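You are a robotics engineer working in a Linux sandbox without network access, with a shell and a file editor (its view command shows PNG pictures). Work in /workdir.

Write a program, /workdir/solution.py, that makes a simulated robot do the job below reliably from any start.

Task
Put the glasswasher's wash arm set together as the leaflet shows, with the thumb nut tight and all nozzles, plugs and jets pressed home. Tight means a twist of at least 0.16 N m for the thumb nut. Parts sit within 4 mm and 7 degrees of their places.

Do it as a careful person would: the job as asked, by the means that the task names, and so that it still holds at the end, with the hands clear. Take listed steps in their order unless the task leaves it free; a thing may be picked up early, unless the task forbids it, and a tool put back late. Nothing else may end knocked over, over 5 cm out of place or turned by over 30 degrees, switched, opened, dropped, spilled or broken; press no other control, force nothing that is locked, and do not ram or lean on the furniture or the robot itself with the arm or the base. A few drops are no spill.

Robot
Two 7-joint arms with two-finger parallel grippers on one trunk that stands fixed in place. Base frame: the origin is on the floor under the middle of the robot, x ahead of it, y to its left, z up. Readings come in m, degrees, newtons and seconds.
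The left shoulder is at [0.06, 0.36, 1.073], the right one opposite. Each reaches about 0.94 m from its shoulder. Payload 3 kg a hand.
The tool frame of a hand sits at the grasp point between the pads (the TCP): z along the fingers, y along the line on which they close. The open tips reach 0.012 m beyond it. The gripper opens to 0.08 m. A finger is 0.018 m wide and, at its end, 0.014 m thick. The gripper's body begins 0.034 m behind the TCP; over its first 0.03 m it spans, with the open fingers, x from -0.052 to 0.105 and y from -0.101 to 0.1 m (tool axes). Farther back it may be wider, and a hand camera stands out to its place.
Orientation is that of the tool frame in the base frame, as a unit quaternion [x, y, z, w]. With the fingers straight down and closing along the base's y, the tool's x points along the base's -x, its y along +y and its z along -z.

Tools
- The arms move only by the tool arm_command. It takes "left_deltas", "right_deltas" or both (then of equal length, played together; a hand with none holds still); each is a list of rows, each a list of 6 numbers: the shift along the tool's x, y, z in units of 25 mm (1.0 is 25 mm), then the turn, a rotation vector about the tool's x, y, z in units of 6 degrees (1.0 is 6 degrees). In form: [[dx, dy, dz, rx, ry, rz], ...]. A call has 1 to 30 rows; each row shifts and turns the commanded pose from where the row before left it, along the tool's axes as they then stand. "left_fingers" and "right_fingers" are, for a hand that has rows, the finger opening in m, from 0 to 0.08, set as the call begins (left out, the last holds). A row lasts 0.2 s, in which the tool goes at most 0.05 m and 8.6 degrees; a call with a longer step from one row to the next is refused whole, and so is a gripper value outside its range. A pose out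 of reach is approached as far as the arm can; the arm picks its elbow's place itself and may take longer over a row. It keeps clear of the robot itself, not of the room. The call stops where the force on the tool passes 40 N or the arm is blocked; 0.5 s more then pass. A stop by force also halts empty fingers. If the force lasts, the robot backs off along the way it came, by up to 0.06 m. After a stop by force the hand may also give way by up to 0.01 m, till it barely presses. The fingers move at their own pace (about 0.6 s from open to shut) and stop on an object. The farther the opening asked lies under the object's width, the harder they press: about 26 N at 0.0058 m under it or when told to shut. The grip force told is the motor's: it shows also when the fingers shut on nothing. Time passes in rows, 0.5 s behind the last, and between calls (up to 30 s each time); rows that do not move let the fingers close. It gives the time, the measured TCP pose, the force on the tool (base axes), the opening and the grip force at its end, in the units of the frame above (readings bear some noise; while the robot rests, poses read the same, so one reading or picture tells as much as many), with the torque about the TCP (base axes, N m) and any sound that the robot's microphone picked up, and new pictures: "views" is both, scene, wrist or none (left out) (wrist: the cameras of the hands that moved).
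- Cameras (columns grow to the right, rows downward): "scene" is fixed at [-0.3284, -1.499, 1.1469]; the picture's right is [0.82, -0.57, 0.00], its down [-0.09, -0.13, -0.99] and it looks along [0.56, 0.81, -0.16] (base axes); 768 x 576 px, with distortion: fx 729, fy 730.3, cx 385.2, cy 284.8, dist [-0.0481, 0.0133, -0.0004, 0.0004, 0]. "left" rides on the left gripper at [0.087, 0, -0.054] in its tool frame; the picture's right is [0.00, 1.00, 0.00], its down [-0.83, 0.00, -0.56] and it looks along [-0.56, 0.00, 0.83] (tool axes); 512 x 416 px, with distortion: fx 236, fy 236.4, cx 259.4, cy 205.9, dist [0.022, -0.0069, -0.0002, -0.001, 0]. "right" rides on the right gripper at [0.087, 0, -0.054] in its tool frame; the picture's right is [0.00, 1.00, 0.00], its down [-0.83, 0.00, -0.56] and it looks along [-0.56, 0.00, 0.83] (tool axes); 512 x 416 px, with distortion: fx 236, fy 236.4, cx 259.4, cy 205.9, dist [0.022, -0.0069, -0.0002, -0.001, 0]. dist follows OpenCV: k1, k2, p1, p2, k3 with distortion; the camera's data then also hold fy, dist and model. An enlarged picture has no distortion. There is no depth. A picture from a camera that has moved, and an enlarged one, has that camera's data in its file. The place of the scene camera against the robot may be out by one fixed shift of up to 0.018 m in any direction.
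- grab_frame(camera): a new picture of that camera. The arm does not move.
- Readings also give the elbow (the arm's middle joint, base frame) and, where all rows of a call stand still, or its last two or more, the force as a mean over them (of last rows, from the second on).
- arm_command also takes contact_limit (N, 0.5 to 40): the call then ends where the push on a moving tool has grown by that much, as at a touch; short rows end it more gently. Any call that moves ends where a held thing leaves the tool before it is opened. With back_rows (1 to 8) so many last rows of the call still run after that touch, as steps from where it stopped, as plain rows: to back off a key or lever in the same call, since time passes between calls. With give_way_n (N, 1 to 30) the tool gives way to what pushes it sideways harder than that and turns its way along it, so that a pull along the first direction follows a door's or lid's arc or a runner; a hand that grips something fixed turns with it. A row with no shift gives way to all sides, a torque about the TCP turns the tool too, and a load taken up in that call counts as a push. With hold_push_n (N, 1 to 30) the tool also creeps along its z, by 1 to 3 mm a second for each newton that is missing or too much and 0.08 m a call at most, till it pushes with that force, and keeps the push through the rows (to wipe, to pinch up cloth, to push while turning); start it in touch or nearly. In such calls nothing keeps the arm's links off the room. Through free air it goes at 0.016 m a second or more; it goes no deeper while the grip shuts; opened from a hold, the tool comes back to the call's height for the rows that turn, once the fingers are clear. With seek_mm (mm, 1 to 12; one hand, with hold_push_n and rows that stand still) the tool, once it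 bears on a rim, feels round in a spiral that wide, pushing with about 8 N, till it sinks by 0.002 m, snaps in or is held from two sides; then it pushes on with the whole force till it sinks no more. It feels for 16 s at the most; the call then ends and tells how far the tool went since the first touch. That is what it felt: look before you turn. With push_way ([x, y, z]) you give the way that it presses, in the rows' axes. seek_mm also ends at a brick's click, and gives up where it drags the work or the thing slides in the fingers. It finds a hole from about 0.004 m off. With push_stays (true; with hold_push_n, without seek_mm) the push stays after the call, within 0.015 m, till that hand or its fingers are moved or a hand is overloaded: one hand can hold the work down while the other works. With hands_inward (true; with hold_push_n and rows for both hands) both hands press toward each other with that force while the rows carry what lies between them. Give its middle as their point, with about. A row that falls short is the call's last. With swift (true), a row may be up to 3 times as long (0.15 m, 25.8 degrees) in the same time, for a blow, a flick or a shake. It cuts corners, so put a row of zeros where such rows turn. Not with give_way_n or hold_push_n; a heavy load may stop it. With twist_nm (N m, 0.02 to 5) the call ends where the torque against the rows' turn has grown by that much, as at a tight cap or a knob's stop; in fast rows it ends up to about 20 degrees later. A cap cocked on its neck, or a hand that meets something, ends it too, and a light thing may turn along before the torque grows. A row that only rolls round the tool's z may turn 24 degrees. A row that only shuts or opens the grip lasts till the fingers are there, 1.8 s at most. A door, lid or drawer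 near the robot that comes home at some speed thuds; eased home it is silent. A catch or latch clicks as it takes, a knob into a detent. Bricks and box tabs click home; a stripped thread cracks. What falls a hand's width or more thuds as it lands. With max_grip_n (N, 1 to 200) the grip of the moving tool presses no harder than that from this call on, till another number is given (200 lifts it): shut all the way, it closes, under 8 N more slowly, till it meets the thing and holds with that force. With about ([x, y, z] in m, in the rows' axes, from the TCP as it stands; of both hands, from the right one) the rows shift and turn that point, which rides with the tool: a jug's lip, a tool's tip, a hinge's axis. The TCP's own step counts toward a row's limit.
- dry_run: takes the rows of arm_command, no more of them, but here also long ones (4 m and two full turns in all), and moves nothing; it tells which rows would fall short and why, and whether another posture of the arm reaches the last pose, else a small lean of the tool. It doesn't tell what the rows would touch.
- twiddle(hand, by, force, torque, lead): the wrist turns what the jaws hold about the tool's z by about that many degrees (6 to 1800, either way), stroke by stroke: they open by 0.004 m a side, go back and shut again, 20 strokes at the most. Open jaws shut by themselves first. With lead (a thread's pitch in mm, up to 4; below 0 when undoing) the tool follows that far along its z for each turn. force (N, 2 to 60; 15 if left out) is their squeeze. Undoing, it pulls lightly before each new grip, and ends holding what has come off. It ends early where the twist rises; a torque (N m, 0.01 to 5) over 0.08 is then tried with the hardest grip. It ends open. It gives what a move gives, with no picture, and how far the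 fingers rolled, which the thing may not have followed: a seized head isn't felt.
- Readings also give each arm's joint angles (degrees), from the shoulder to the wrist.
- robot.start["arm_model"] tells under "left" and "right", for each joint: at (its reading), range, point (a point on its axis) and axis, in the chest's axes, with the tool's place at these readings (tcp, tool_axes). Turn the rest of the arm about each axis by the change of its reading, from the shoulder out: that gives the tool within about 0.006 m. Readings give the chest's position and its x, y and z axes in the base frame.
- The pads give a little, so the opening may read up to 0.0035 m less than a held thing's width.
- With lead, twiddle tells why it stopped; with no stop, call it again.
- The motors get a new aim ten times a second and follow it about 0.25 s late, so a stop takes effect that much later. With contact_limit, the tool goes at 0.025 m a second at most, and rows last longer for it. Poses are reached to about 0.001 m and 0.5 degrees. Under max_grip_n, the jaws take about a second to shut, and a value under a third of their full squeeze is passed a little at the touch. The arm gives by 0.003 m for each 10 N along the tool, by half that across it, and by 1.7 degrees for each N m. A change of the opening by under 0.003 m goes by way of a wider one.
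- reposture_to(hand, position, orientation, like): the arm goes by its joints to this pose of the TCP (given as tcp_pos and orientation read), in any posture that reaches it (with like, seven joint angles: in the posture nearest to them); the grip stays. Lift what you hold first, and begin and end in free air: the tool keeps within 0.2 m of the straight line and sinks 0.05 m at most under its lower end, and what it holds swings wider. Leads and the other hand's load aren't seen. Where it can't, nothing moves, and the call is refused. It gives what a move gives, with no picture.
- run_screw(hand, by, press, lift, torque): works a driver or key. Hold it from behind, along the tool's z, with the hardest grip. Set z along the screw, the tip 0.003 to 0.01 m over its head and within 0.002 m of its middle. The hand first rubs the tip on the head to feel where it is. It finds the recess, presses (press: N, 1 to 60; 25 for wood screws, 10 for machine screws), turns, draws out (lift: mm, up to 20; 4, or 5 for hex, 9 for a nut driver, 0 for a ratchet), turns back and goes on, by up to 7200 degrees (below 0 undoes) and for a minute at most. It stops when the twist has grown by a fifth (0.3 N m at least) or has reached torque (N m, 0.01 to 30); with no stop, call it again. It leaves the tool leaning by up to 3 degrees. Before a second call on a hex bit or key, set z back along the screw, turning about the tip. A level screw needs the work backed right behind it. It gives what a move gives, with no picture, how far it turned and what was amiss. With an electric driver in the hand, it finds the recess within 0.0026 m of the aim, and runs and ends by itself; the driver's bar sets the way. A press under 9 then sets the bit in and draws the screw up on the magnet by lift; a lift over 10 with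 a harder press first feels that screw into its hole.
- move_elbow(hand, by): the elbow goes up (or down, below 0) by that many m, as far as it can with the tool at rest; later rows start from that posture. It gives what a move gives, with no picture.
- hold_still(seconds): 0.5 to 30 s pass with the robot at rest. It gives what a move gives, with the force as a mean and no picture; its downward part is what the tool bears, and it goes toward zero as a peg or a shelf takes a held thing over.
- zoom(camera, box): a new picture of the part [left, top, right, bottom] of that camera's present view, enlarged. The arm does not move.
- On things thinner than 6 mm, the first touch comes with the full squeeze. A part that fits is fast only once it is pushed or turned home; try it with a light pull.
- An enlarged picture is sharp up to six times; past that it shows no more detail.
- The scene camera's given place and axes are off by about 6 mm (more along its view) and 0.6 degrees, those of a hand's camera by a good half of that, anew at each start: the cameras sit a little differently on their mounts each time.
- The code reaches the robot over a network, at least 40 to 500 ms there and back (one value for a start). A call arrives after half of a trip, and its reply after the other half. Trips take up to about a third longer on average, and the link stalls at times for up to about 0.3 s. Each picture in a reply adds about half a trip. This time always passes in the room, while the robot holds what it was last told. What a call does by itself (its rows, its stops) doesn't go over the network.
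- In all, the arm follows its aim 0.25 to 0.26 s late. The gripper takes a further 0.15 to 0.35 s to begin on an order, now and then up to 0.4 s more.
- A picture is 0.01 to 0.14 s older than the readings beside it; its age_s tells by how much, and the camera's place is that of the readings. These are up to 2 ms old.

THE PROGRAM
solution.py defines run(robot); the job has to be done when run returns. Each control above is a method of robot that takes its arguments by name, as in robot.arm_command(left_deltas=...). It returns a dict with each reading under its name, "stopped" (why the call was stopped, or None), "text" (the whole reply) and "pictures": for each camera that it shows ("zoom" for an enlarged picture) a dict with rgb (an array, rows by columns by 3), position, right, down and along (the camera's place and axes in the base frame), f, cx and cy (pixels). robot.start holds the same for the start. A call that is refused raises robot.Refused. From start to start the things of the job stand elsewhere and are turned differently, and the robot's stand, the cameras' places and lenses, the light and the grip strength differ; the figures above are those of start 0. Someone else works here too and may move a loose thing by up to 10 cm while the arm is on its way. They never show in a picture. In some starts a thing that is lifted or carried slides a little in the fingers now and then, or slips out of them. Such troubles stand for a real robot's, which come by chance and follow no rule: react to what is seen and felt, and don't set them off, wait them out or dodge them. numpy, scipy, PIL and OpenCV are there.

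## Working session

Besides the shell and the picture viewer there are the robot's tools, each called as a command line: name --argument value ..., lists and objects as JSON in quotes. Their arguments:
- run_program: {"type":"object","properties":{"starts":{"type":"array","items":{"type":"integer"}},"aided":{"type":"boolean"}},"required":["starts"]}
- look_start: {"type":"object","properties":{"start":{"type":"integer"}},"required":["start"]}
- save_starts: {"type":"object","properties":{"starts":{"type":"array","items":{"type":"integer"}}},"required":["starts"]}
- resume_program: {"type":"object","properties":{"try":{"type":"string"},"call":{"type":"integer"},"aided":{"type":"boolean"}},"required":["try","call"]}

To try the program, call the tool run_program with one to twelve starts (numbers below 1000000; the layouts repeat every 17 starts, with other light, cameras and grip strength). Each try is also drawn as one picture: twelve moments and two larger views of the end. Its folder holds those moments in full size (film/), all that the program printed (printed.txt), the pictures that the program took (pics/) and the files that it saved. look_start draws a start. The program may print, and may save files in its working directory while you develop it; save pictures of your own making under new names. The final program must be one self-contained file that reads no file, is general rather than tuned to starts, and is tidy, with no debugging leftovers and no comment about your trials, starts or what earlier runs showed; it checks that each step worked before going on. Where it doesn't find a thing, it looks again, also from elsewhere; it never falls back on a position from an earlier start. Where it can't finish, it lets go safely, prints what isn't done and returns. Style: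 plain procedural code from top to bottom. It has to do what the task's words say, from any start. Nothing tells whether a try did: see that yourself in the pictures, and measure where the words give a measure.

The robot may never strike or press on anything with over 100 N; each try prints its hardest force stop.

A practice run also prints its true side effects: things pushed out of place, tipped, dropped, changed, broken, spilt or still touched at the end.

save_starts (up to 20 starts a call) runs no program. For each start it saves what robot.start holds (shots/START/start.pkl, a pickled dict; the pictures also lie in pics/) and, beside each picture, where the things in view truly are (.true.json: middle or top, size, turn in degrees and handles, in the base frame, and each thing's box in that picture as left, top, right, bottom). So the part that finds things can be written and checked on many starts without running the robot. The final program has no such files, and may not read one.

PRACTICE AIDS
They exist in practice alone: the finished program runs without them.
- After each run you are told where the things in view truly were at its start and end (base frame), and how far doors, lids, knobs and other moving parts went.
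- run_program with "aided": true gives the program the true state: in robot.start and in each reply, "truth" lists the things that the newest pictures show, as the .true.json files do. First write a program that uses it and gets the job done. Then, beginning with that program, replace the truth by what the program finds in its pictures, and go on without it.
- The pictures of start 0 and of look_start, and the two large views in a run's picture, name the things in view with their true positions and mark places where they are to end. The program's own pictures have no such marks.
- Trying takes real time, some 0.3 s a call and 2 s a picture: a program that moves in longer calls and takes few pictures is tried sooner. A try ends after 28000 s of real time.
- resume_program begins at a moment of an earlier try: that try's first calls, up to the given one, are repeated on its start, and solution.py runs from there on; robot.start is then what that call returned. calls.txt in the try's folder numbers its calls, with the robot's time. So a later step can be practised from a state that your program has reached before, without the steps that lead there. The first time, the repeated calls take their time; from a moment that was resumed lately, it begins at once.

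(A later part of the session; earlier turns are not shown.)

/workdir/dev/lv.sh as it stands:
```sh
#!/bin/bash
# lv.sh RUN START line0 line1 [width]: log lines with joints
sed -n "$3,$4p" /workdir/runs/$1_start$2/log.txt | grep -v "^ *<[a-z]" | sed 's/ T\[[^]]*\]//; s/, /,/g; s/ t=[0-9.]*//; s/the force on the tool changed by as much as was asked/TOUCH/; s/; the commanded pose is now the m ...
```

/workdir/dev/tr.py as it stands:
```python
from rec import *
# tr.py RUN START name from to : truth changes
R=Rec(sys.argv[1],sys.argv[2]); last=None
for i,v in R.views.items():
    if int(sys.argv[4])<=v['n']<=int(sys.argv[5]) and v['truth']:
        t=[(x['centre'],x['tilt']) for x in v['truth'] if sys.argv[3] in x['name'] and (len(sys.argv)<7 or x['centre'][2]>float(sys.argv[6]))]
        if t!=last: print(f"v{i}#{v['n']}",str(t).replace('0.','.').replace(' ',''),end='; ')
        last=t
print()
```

```bash
cd /workdir; dev/lv.sh 016 30 140 300 150 | grep -v "^fit fit_side\|^<\|^   " | sed 's/ q\[.*\] / /; s/ q\[.*\]$//' | awk '!/p\[.*,11[45][0-9]\.[0-9]\]/' | head -120
```

```text
#97  n=4 | l p[643.3,516.9,800.4] F[-0.7,0.3,-1.3] w31.9 
> slide_on left <hub [606.0,101.1,740.2]> P[606.0,101.1,782.2]z[0.0,0.0,1.0]y-60.0
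#98  n=15 | l p[589.8,41.9,873.4] F[-0.2,0.2,-1.3] w31.9 
fit sees_hub hub v[28] s=0.78 d[-0.4,0.5,-0.0] r[-0.0,0.0,0.0] err[-0.4,0.6,0.2]
fit look_with_load wash arm v[29] s=0.40 d[-0.1,0.2,-0.2] r[-0.7,-0.4,0.0] err[-1.0,1.5,4.4]
fit look_with_load wash arm v[29] s=0.90 d[0.6,-0.9,-4.4] r[-4.2,-2.3,-0.1] err[-0.7,1.2,0.1]
fit sight_spindle spindle v[29] s=0.79 d[-0.1,0.5,0.0] r[-0.0,0.0,-0.0] 
#101  n=3 | l p[628.7,64.0,870.2] F[0.6,-0.5,-1.1] w31.9 
#102  n=2 | l p[628.4,63.2,864.4] F[0.5,-0.6,-1.0] w31.9 
#103  n=2 | l p[628.2,63.3,859.2] F[-0.3,-0.3,-1.7] w31.9 
fit look_with_load wash arm v[30] s=0.85 d[0.0,0.0,0.0] r[-0.0,-0.0,-0.0] err[0.1,0.9,0.3]
#105  n=2 | l p[628.3,63.3,853.9] F[0.5,-0.3,-0.5] w31.9 
> work_past left P[605.9,101.6,782.2]z[0.0,0.0,1.0]y-60.0 0.8192
#106  n=19 cl=4 | l p[627.8,64.0,832.3] F[-0.4,-0.4,-1.6] w31.9 
#107  n=13 cl=9 | l p[627.6,63.6,799.4] F[0.8,-1.2,1.2] w31.9 
#108  n=2 fingers=0.0409 | l p[627.4,63.7,798.0] F[-0.6,0.0,0.4] w40.9 
#109  n=7 | l p[627.2,63.2,870.0] F[0.7,0.4,0.1] w40.9 
> height_over_seat left wash arm P[606.0,101.1,782.2]z[0.0,0.0,1.0]y-60.0
fit height_over_seat wash arm v[31] s=0.92 d[-1.0,0.8,0.0] r[-0.3,-0.3,0.2] err[-0.1,0.9,0.1]
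> add_part rinse arm 1
> take left <rinse arm [353.8,283.3,749.9]> P[359.2,283.3,766.9]z[0.0,0.0,-1.0]y89.5
#111  n=11 fingers=0.0336 | l p[358.1,283.2,821.7] F[0.0,0.7,0.4] w34.0 
> examine <rinse arm [353.8,283.3,749.9]> (v32)
fit examine rinse arm v[32] s=0.79 d[-4.1,-1.2,-0.1] r[-0.6,8.9,-0.2] err[-7.3,-1.9,2.4]
!! TROUBLE examine the rinse arm is not where it was
> withdraw
#113  n=6 cl=12 | l p[358.5,282.7,872.6] F[-0.3,-0.2,0.1] w34.0 
> survey
> add_part rinse arm 1
> measure_hub
#136  n=9 | r p[329.6,-469.8,1070.5] F[-0.1,-0.1,0.7] w79.9 
#137  n=18 | l p[605.1,102.3,909.4] F[-0.5,-0.4,-0.3] w34.0 
#139  n=23 | l p[606.1,101.0,909.8] F[-0.5,-0.4,0.4] w34.0 
fit measure_hub hub v[37,38] s=0.55 d[0.5,-0.6,-0.0] r[-0.0,-0.0,-0.0] err[0.5,-0.5,0.2]
> take left <rinse arm [355.1,283.5,746.4]> P[358.4,253.3,760.8]z[-0.237,0.009,-0.972]y89.5
#141  n=18 fingers=0.0306 | l p[357.6,253.2,816.5] F[-0.6,1.0,0.7] w30.9 
> examine <rinse arm [355.1,283.5,746.4]> (v39)
fit examine rinse arm v[39] s=0.66 d[-2.0,-3.1,-5.5] r[0.3,-0.9,-0.5] err[-8.3,-3.7,-3.2]
!! TROUBLE examine the rinse arm is not where it was
> withdraw
#143  n=6 cl=12 | l p[359.3,253.7,865.7] F[-0.4,-0.2,0.4] w30.9 
> survey
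> add_part rinse arm 1
> measure_hub
#166  n=11 | r p[329.2,-469.0,1069.8] F[0.1,-0.6,0.2] w79.9 
#167  n=18 | l p[606.1,100.9,910.2] F[-0.1,1.0,0.0] w30.9 
#169  n=23 | l p[606.3,101.1,910.9] F[-0.4,0.8,0.2] w30.9 
fit measure_hub hub v[44,45] s=0.51 d[-0.3,-0.1,-0.0] r[-0.0,-0.0,-0.0] err[0.3,-0.5,0.2]
> take left <rinse arm [361.1,283.3,747.6]> P[358.1,253.4,765.5]z[0.149,-0.004,-0.989]y89.5
#171  n=18 fingers=0.0306 | l p[358.2,254.2,820.1] F[0.2,-0.5,-0.7] w30.9 
> examine <rinse arm [361.1,283.3,747.6]> (v46)
fit examine rinse arm v[46] s=0.77 d[-4.1,4.9,1.3] r[-0.2,-2.2,-0.3] err[-7.3,4.3,4.7]
#173  n=2 | l p[354.2,257.5,796.7] F[-0.2,-1.0,0.4] w30.9 
#174  n=2 | l p[353.3,257.9,790.5] F[-0.2,0.2,-0.4] w30.9 
#175  n=5 cl=5 | l p[353.1,259.4,766.5] F[0.1,0.2,-0.9] w30.9 
> examine <rinse arm [357.0,288.3,748.9]> (v46,v47)
fit examine rinse arm v[46,47] s=0.71 d[-0.1,0.7,0.9] r[-0.1,-0.2,-0.1] err[-7.4,5.0,5.6]
#177  n=1 fingers=0.0 | l p[353.1,259.3,766.3] F[-0.1,-0.4,0.4] w13.9 
fit take rinse arm v[48] s=0.49 d[0.1,-0.1,-0.1] r[0.1,-2.5,-0.2] err[-1.1,4.9,4.4]
#179  n=2 fingers=0.0229 | l p[353.3,259.3,766.4] F[0.7,-0.1,0.8] w22.9 
#180  n=7 | l p[352.5,259.1,826.4] F[1.0,-0.3,0.6] w22.6 
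!! TROUBLE take the fingers did not get hold of the rinse arm
> withdraw
#181  n=6 cl=12 | l p[352.2,259.0,876.7] F[0.3,0.9,0.1] w22.6 
> survey
> add_part rinse arm 1
> measure_hub
#204  n=8 | r p[329.7,-469.6,1070.8] F[0.2,-0.5,-0.2] w79.9 
#205  n=18 | l p[605.7,101.2,909.3] F[0.4,-0.2,-0.1] w22.6 
#207  n=23 | l p[605.1,102.6,911.1] F[-0.1,0.3,-0.2] w22.6 
fit measure_hub hub v[53,54] s=0.52 d[0.2,-0.1,0.0] r[-0.0,-0.0,-0.0] err[0.5,-0.7,0.2]
> inspect_side <rinse arm [351.5,283.8,750.8]>
#209  n=9 fingers=0.08 | l p[358.2,287.1,841.1] F[0.5,-0.1,0.2] w79.5 
> unwind left
```

```bash
cd /workdir/dev; python3 rec.py 016 30 32,39,46,47,48,55 3 1; python3 tr.py 016 30 "rinse arm" 0 400; grep -n "rinse arm" ../runs/016_start30/log.txt | sed -n 1,3p | cut -c1-150
```

```text
v1#4 [([.363,.284,.751],90)]; v48#178 [([.356,.284,.752],102)]; v49#187 [([.359,.284,.751],90)]; v59#222 [([.36,.284,.751],90)]; v60#233 [([.555,.407,.755],29)]; v62#239 [([.555,.406,.755],29)]; v63#242 [([.582,.139,.859],26)]; v65#247 [([.605,.101,.847],26)]; v66#272 [([.803,.398,.747],0)]; v75#304 [([.583,.14,.862],0)]; v77#309 [([.606,.102,.849],0)]; v78#315 [([.606,.101,.805],0)]; v96#394 [([.606,.101,.806],2)]; v97#397 [([.606,.101,.805],0)]; 
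22:    <rinse arm [353.8, 283.3, 750.3]> [0.7695, -0.0093, 0.6386] 
162:> add_part rinse arm 1
165: > take left <rinse arm [353.8, 283.3, 749.9]> P[359.2, 283.3, 766.9]z[0.0, 0.0, -1.0]y89.5
```

View /workdir/pics/s.png

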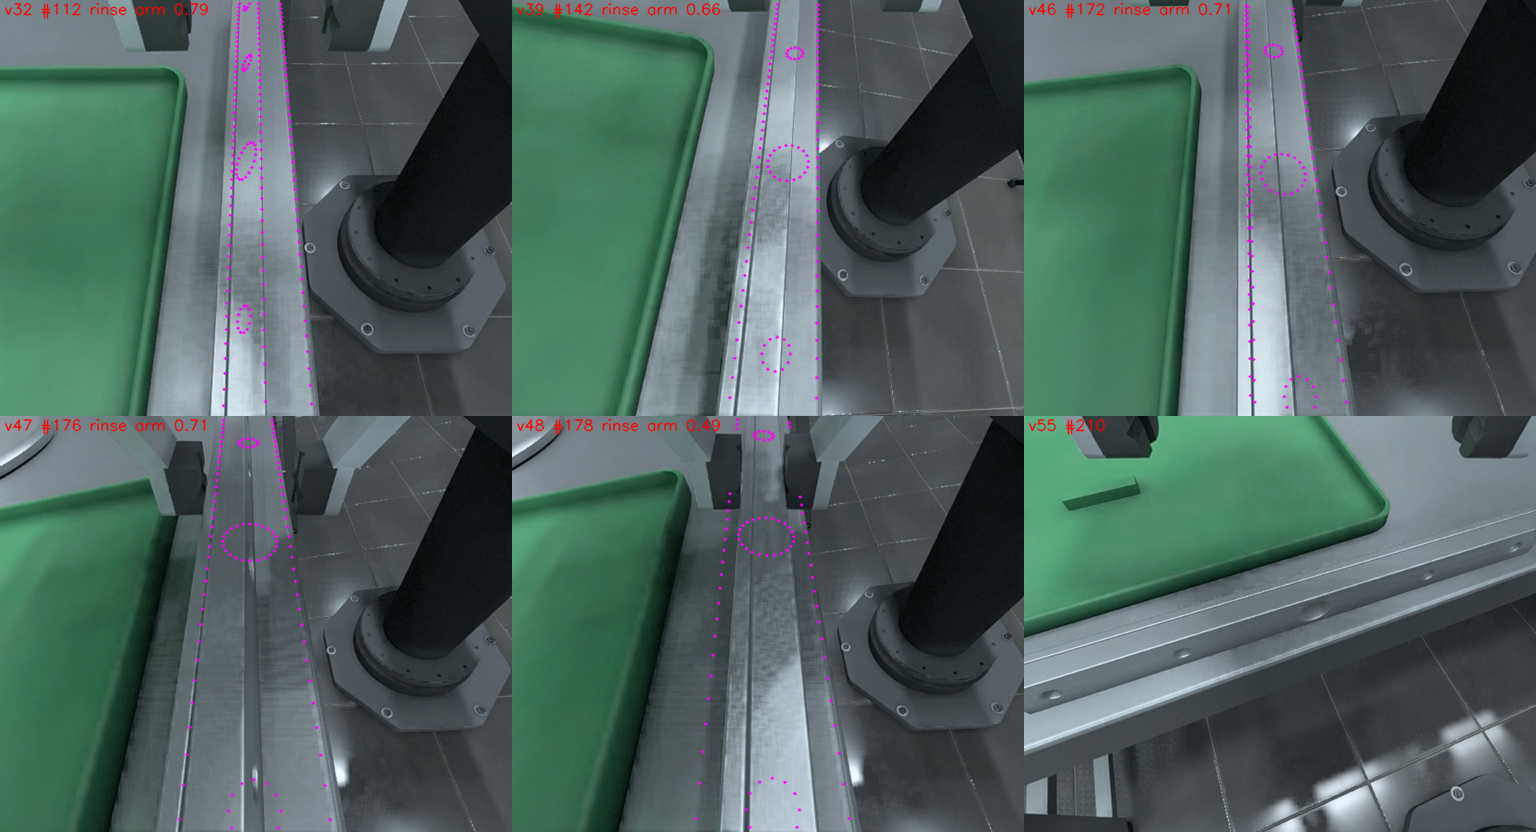

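```bash
cd /workdir; dev/lv.sh 016 30 300 400 170 | grep -v "^fit fit_side\|^   " | sed 's/ q\[.*\] / /; s/ q\[.*\]$//' | head -80; cd dev; python3 rec.py 016 30 58-65 4 0.75
```

```text
> unwind left
#211  n=9 | l p[328.4,471.4,1070.6] F[0.8,0.1,-0.1] w79.5 
#212 reposture_to hand=left position=(0.33,0.47,1.0702) orientation=(0.0,1.0,0.0,0.0) like=(0,-36,0,150,0,65) | l p[329.9,470.9,1070.0] F[0.1,1.1,-0.2] w79.5 q[-10,-50,-1
#213  n=22 fingers=0.08 | l p[358.6,282.9,840.8] F[-1.1,0.1,0.7] w79.5 
< best_spin ((inf,None,None),0) 0.0s
< best_spin ((1.4976,left,P[360.1,343.9,765.2]z[0.0,0.0,-1.0]y88.8),0) 0.0s
> take left <rinse arm [365.8,283.7,750.3]> P[360.1,343.9,765.2]z[0.0,0.0,-1.0]y88.8
#215  n=10 fingers=0.0233 | l p[359.9,342.6,821.7] F[-0.1,0.0,-0.4] w23.6 
> examine <rinse arm [365.8,283.7,750.3]> (v57)
fit examine rinse arm v[57] s=0.94 d[-0.2,0.0,-0.2] r[-0.0,-0.1,0.1] err[-0.5,-0.1,-1.0]
< examine True 0.1s
#217  n=2 | l p[357.8,342.7,795.7] F[-0.5,-0.9,-0.4] w23.6 
#218  n=2 | l p[359.9,342.9,789.6] F[0.0,-0.3,0.0] w23.6 
#219  n=6 cl=5 | l p[360.8,343.6,765.2] F[0.2,-0.1,0.5] w23.6 
> examine <rinse arm [365.5,283.7,750.1]> (v57,v58)
fit examine rinse arm v[57,58] s=0.94 d[0.1,-0.0,0.0] r[-0.3,-0.0,-0.1] err[-0.3,-0.1,-1.0]
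< examine True 0.3s
#221  n=1 fingers=0.0 | l p[361.0,343.4,765.2] F[0.1,-1.3,-0.2] w13.6 
fit take rinse arm v[59] s=0.95 d[-0.3,0.0,0.2] r[0.0,0.3,-0.5] err[-0.1,-0.1,-0.8]
#223  n=4 | l p[360.8,343.2,800.3] F[0.0,-0.4,-2.3] w13.6 
< best_spin ((inf,None,None),0) 0.0s
> put_down left
< best_resting_place (P[494.0,406.8,770.6]z[-0.004,-0.485,-0.875]y-180.0,P[554.1,411.4,744.2]z[-0.0,-0.0,1.0]y179.8) 0.2s
#224  n=16 | l p[494.5,407.4,809.1] F[-0.5,0.3,-1.9] w13.6 
#225  n=5 cl=6 | l p[494.1,407.1,778.6] F[-1.0,-0.1,-2.3] w13.6 
#226  n=11 cl=2.5 | l p[495.4,407.0,769.3] F[-0.5,0.0,-0.2] w13.6 row 11: TOUCH; the commanded pose now lies on the row's line,as far along as 
> ease_over left
#227  n=1 fingers=0.0196 | l p[495.4,406.9,769.4] F[-0.1,-1.0,0.4] w19.7 
#228  n=10 cl=6 | l p[495.1,415.0,770.5] F[0.6,0.0,-0.3] w19.8 
#229  n=7 cl=6 fingers=0.03 | l p[495.7,424.9,778.1] F[0.2,0.3,-0.4] w30.0 
#230  n=2 fingers=0.039 | l p[495.7,424.9,778.0] F[-0.3,-0.6,0.7] w38.8 
#231  n=7 | l p[494.9,424.7,839.2] F[-0.6,0.6,0.2] w38.8 
< best_spin ((0.1835,left,P[584.1,411.3,759.2]z[0.0,0.0,-1.0]y179.8),0) 0.1s
> take left <rinse arm [554.1,411.4,744.2]> P[584.1,411.3,759.2]z[0.0,0.0,-1.0]y179.8
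#232  n=5 fingers=0.0306 | l p[584.6,410.7,814.7] F[0.2,-0.3,-0.6] w30.7 
> examine <rinse arm [554.1,411.4,744.2]> (v60)
fit examine rinse arm v[60] s=0.71 d[-1.2,-4.6,5.9] r[2.8,0.6,-0.2] err[-2.1,-0.6,2.1]
< examine True 0.2s
#234  n=2 | l p[583.5,406.2,795.3] F[-0.2,-0.7,0.4] w30.7 
#235  n=2 | l p[582.9,405.1,788.8] F[-0.4,-0.5,-0.4] w30.7 
#236  n=6 cl=5 | l p[583.0,405.1,764.3] F[-0.2,-0.8,0.1] w30.7 
> examine <rinse arm [552.9,406.8,750.1]> (v60,v61)
fit examine rinse arm v[60,61] s=0.66 d[-0.2,0.1,0.4] r[-0.4,-0.2,0.2] err[-2.3,-0.4,2.5]
< examine True 0.5s
#238  n=1 fingers=0.0 | l p[583.1,405.1,764.4] F[0.2,-0.7,0.1] w24.7 
fit take rinse arm v[62] s=0.73 d[-0.2,0.0,0.0] r[-0.1,-0.0,-0.3] err[-2.5,-0.6,2.5]
#240  n=4 | l p[583.0,406.2,799.7] F[0.0,-0.6,-1.7] w24.7 
< best_spin ((0.1475,<wash arm [606.5,100.3,782.2]>,P[606.5,100.3,798.2]z[-0.0,0.0,1.0]y30.4),0) 0.0s
> slide_on left <wash arm [606.5,100.3,782.2]> P[606.5,100.3,798.2]z[-0.0,0.0,1.0]y30.4
#241  n=20 | l p[557.3,124.3,868.5] F[1.0,-0.7,-2.0] w24.7 
fit sees_hub hub v[63] s=0.71 d[-0.0,1.1,0.0] r[0.0,0.0,-0.0] err[0.4,0.5,0.2]
fit look_with_load rinse arm v[64] s=0.72 d[-0.0,0.0,0.0] r[-0.1,0.1,0.0] err[1.9,1.4,2.1]
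fit sight_spindle spindle v[64] s=0.85 d[-0.0,1.0,-0.0] r[-0.0,0.0,0.0] 
fit follow_arm wash arm v[64] s=0.92 d[-0.5,1.6,0.1] r[0.2,0.2,-0.3] err[1.1,0.9,0.2]
#244  n=3 | l p[579.7,85.1,866.0] F[-0.6,-0.9,-2.4] w24.7 
#245  n=2 | l p[580.5,86.5,861.9] F[-0.4,0.2,-1.3] w24.7 
#246  n=2 | l p[580.5,86.4,856.2] F[0.1,-0.6,-1.3] w24.7 
fit look_with_load rinse arm v[65] s=0.70 d[0.0,-0.0,0.0] r[-0.0,0.0,0.0] err[2.1,1.5,2.1]
#248  n=2 | l p[580.6,86.6,851.9] F[0.4,1.6,-0.8] w24.7 
> work_past left P[606.5,101.3,798.2]z[-0.0,0.0,1.0]y30.1 0.8192
#249  n=20 cl=4 | l p[580.3,86.2,851.8] F[-0.9,0.4,-1.3] w24.7 row 2: TOUCH; the commanded pose now lies on the row's line,as far along as the
#250  n=30 cl=4 | l p[580.8,87.1,839.2] F[-0.4,0.0,-1.1] w25.0 row 24: TOUCH; the commanded pose now lies on the row's line,as far along as th
#251  n=17 cl=4 | l p[581.3,85.7,839.0] F[-0.1,0.5,0.6] w25.0 row 3: TOUCH; the commanded pose now lies on the row's line,as far along as the 
#252  n=17 cl=4 | l p[581.7,86.9,839.7] F[0.1,0.9,-1.6] w25.0 row 4: TOUCH; the commanded pose now lies on the row's line,as far along as the 
#253  n=17 cl=4 | l p[581.9,87.0,839.6] F[0.5,0.1,-1.9] w25.0 row 4: TOUCH; the commanded pose now lies on the row's line,as far along as the 
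#254  n=17 cl=4 | l p[581.5,86.8,839.5] F[0.3,-0.5,-2.0] w25.0 row 3: TOUCH; the commanded pose now lies on the row's line,as far along as the
#255  n=17 cl=4 | l p[579.3,86.9,838.5] F[-0.1,0.1,-2.0] w25.0 row 6: TOUCH; the commanded pose now lies on the row's line,as far along as the
#256  n=16 cl=4 | l p[579.3,87.0,838.6] F[-0.2,0.1,-2.3] w25.0 row 4: TOUCH; the commanded pose now lies on the row's line,as far along as the
#257  n=16 cl=4 | l p[579.3,87.0,838.3] F[0.8,-0.9,-0.3] w25.0 row 1: TOUCH; the commanded pose now lies on the row's line,as far along as the
#258  n=17 cl=4 | l p[579.7,86.0,839.2] F[-2.4,3.3,0.4] w25.0 row 3: TOUCH; the commanded pose now lies on the row's line,as far along as the 
#259  n=17 cl=4 | l p[579.2,85.7,839.4] F[-0.3,0.1,-2.5] w25.0 row 4: TOUCH; the commanded pose now lies on the row's line,as far along as the
#260  n=17 cl=4 | l p[581.3,83.2,839.0] F[-2.0,1.8,0.1] w25.0 row 5: TOUCH; the commanded pose now lies on the row's line,as far along as the 
!! TROUBLE work_past the rinse arm caught on the spindle
> withdraw
#261  n=6 cl=12 | l p[581.7,83.5,886.5] F[0.1,-0.4,-1.3] w25.0 
> put_down left
< best_resting_place (P[804.1,369.9,754.5]z[0.0,0.007,-1.0]y90.0,P[804.1,400.1,740.2]z[0.0,-0.0,1.0]y89.7) 2.0s
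#262  n=16 | l p[808.0,365.8,790.4] F[-0.4,0.1,-2.2] w25.0 
#263  n=4 cl=6 | l p[805.2,370.2,764.1] F[0.2,0.3,-2.5] w25.0 
#264  n=12 cl=2.5 | l p[805.0,370.2,760.1] F[-0.5,0.0,-2.3] w24.9 row 8: TOUCH; the commanded pose now lies on the row's line,as far along as t
```

View /workdir/pics/s.png

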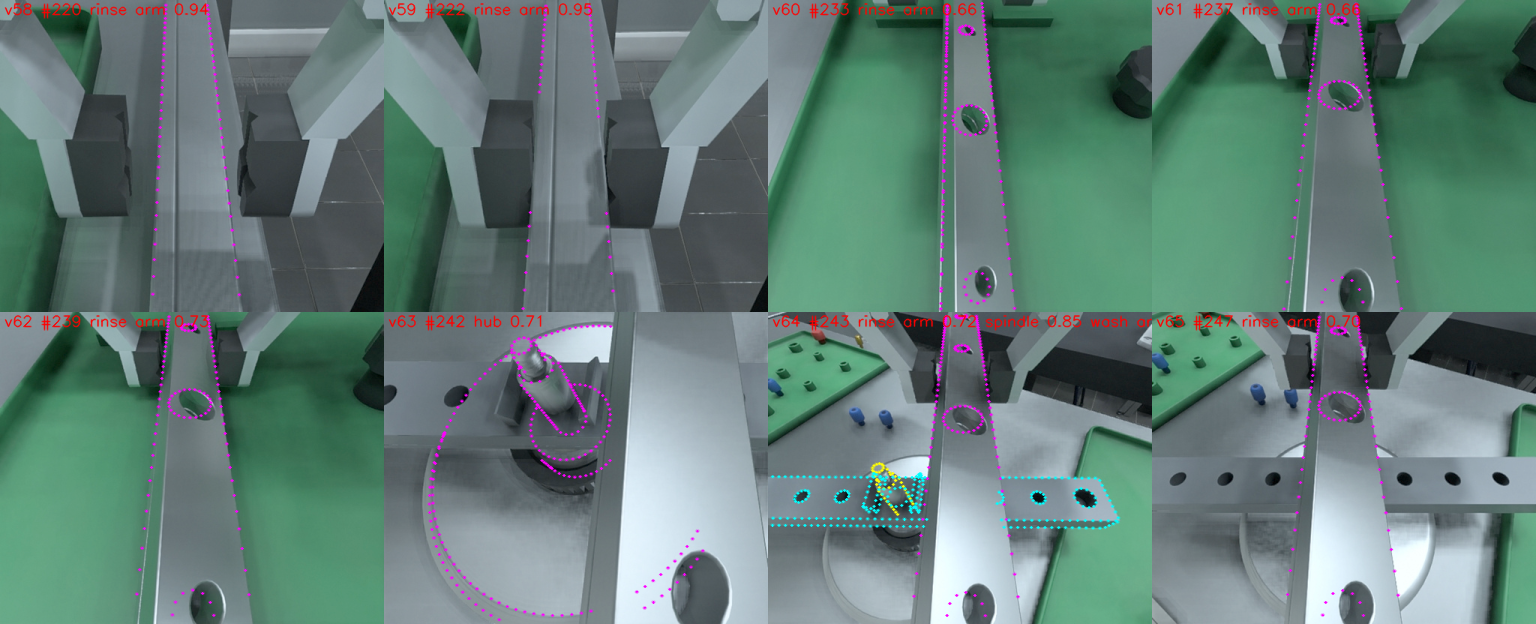

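```bash
cd /workdir && ls src dev && wc -l src/* && cat src/10_base* src/20_motion*
```

```text
dev:
a.py
a12.py
a12b.py
a12c.py
bench0.pkl
bench1.pkl
bench13.pkl
bench2.pkl
bench3.pkl
bench4.pkl
bench5.pkl
bench7.pkl
bench8.pkl
c1.py
cal.py
cal1.py
cal2.py
cal3.py
design.py
devlog.py
e1.py
e11.py
e12.py
e13.py
e2.py
e3.py
e4.py
e5.py
e6.py
e7.py
ed.py
f1.py
f2.py
fing.py
kin.py
kv.py
lf.sh
lg.sh
lv.sh
m1.py
m2.py
m3.py
m4.py
mk.sh
mv.py
off.py
p1.py
p2.py
pegs.py
pegs2.py
pegs3.py
r1.py
r2.py
r3.py
rec.py
s13.py
seg.pkl
sheet.py
src_run010
src_run011
t.py
t2.py
tr.py
trials.py
und.py
xlib.py

src:
10_base.py
20_motion.py
30_camera.py
35_shapes.py
40_fit.py
50_room.py
60_find.py
65_survey.py
70_plan.py
80_handle.py
85_mount.py
   104 src/10_base.py
   114 src/20_motion.py
   103 src/30_camera.py
    84 src/35_shapes.py
   187 src/40_fit.py
   281 src/50_room.py
   225 src/60_find.py
   209 src/65_survey.py
   268 src/70_plan.py
   231 src/80_handle.py
   374 src/85_mount.py
  2180 total
"""Puts the glasswasher's wash arm set together.

Lengths are metres and angles degrees. A pose is a 4 x 4 matrix in the base frame.
"""
import itertools

import cv2
import numpy as np
from scipy.ndimage import binary_fill_holes
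from scipy.spatial import KDTree
from scipy.spatial.transform import Rotation

MM = 0.001
HANDS = ("left", "right")
SIDE = {"left": 1, "right": -1}
OTHER = {"left": "right", "right": "left"}
UP = np.array([0.0, 0.0, 1.0])
FINGERS_DOWN = np.diag([-1.0, 1.0, -1.0])

# What is known of the robot and of the bench. run() fills both.
rig = {}
bench = {}


class Trouble(Exception):
    """A step did not work."""


def first(entry):
    return entry[0]


def second(entry):
    return entry[1]


# ---------------------------------------------------------------- geometry

def unit(v):
    v = np.asarray(v, float)
    return v / max(np.linalg.norm(v), 1e-12)


def turn(axis, degrees):
    return Rotation.from_rotvec(unit(axis) * np.radians(degrees)).as_matrix()


def turn_between(a, b):
    """The least rotation that takes direction a to direction b."""
    axis = np.cross(a, b)
    if np.linalg.norm(axis) < 1e-9:
        axis = np.cross(a, [0.6, 0.64, 0.48])
    return turn(axis, angle_between(a, b))


def angle_between(a, b):
    return np.degrees(np.arccos(np.clip(unit(a) @ unit(b), -1, 1)))


def rotation_vector(rotation):
    return Rotation.from_matrix(rotation).as_rotvec(degrees=True)


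def wrap(angle, period=360):
    return (angle + period / 2) % period - period / 2


def bearing(v):
    return np.degrees(np.arctan2(v[1], v[0]))


def level(yaw):
    """The level unit vector with this bearing."""
    return turn(UP, yaw)[:, 0]


def pose(position=(0, 0, 0), rotation=np.eye(3)):
    result = np.eye(4)
    result[:3, :3] = rotation
    result[:3, 3] = position
    return result


def inverse(p):
    return pose(-p[:3, :3].T @ p[:3, 3], p[:3, :3].T)


def apply(p, points):
    return np.asarray(points, float) @ p[:3, :3].T + p[:3, 3]


def shifted(p, by):
    return pose(p[:3, 3] + by, p[:3, :3])


def distance(a, b):
    return np.linalg.norm(a[:3, 3] - b[:3, 3])


def hand_rotation(yaw=0, pitch=0, roll=0):
    """Fingers down. Yaw is the way the camera faces, and pitch lifts its gaze."""
    return turn(UP, yaw) @ FINGERS_DOWN @ turn([0, 1, 0], -pitch) @ turn([1, 0, 0], roll)


# ---------------------------------------------------------------- moving the arms

def call(control, **arguments):
    reply = getattr(rig["robot"], control)(**arguments)
    if "left_tcp_pos" in reply:
        rig["reading"] = reply
    rig["snaps"] += "snap" in str(reply.get("heard"))
    return reply


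def tcp(hand):
    reading = rig["reading"]
    return pose(reading[hand + "_tcp_pos"], Rotation.from_quat(reading[hand + "_orientation"]).as_matrix())


def opening(hand):
    return rig["reading"][hand + "_grip_width"]


def force(hand):
    return np.array(rig["reading"][hand + "_ft_force"])


def shoulder(hand):
    return np.array(rig["reading"]["chest position"]) + [0.06, 0.36 * SIDE[hand], 0]


def stretch(hand, goal):
    """How far the wrist is from the shoulder at this pose. The arm is straight at 0.72 m."""
    wrist = goal[:3, 3] - 0.207 * goal[:3, 2] - shoulder(hand)
    along = wrist @ goal[:3, 2]
    return np.hypot(along, np.linalg.norm(wrist - along * goal[:3, 2]) - 0.088)


def heading(hand, goal):
    """The hand's yaw, counted through the range of its last joint."""
    quaternion = Rotation.from_matrix(goal[:3, :3] @ FINGERS_DOWN).as_quat()
    middle = bearing(goal[:3, 3] - shoulder(hand)) - 45 * SIDE[hand]
    return middle + wrap(np.degrees(2 * np.arctan2(quaternion[2], quaternion[3])) - middle)


def line(hand, start, goal, pace=0.04, swing=8.0):
    """Poses along the straight way from start to goal, turning the way the wrist can."""
    yaws = [heading(hand, p) for p in (start, goal)]
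    leans = [rotation_vector(turn(UP, -yaw) @ p[:3, :3] @ FINGERS_DOWN) for yaw, p in zip(yaws, (start, goal))]
    angle = np.hypot(yaws[1] - yaws[0], np.linalg.norm(leans[1] - leans[0]))
    count = int(np.ceil(max(distance(start, goal) / pace, angle / swing, 1)))
    poses = []
    for share in np.arange(1, count + 1) / count:
        lean = Rotation.from_rotvec(leans[0] + share * (leans[1] - leans[0]), degrees=True).as_matrix()
        rotation = turn(UP, yaws[0] + share * (yaws[1] - yaws[0])) @ lean @ FINGERS_DOWN
        poses.append(pose(start[:3, 3] + share * (goal[:3, 3] - start[:3, 3]), rotation))
    return poses


def path(hand, start, goals, pace=0.04, swing=8.0):
    poses = [start]
    for goal in goals:
        poses += line(hand, poses[-1], goal, pace, swing)
    return poses


def rows_of(poses):
    """The rows through these poses, and where they end. The robot rounds each row, so the next makes up for that."""
    rows, here = [], poses[0]
    for goal in poses[1:]:
        step = inverse(here) @ goal
        shift, rotation = step[:3, 3].round(4), rotation_vector(step[:3, :3]).round(2)
        rows.append([*map(float, shift / 0.025), *map(float, rotation / 6)])
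        here = here @ pose(shift, Rotation.from_rotvec(rotation, degrees=True).as_matrix())
    return rows, here


def move(hand, *goals, pace=0.04, swing=8.0, rest=0, fingers=None, **options):
    """Moves the hand in straight lines through the goals. Returns why it stopped early, or None."""
    rows, end = rows_of(path(hand, rig["aim"][hand], goals, pace, swing))
    rows += [[0.0] * 6] * rest
    if fingers is not None:
        options[hand + "_fingers"] = float(np.clip(fingers, 0, 0.08))
    stopped = None
    while rows and not stopped:
        reply = call("arm_command", **{hand + "_deltas": rows[:30]}, **options)
        stopped = reply["stopped"] or ("out of reach" if "out of reach" in reply["text"] else None)
        rows = rows[30:]
    strayed = distance(tcp(hand), end) > 6 * MM
    rig["aim"][hand] = tcp(hand) if stopped or strayed or "hold_push_n" in options else end
    return stopped


def ease_down(hand, goal, lifts):
    """Comes down on the goal in steps (mm above it). Each makes up for part of the error that the last one left."""
    for lift in lifts:
        stopped = move(hand, shifted(goal, lift * MM * UP), rest=1)
        if stopped:
            raise Trouble(f"the {hand} hand was stopped on its way down ({stopped})")
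        aim, here = rig["aim"][hand], tcp(hand)
        error = np.concatenate([(here - aim)[:3, 3], rotation_vector(here[:3, :3] @ aim[:3, :3].T)])
        rig["aim"][hand] = nudged(aim, error * (0.5 if lift > 10 else 0.25), np.eye(3))


def push_down(hand, newtons):
    """Presses straight down for a moment."""
    move(hand, rig["aim"][hand], rest=8, hold_push_n=newtons, push_way=[float(v) for v in -tcp(hand)[2, :3]])


def lift_hand(hand, height, **options):
    return move(hand, shifted(rig["aim"][hand], height * UP), pace=0.012, rest=1, **options)


def set_fingers(hand, width, **options):
    move(hand, rig["aim"][hand], fingers=width, **options)
    return opening(hand)
```

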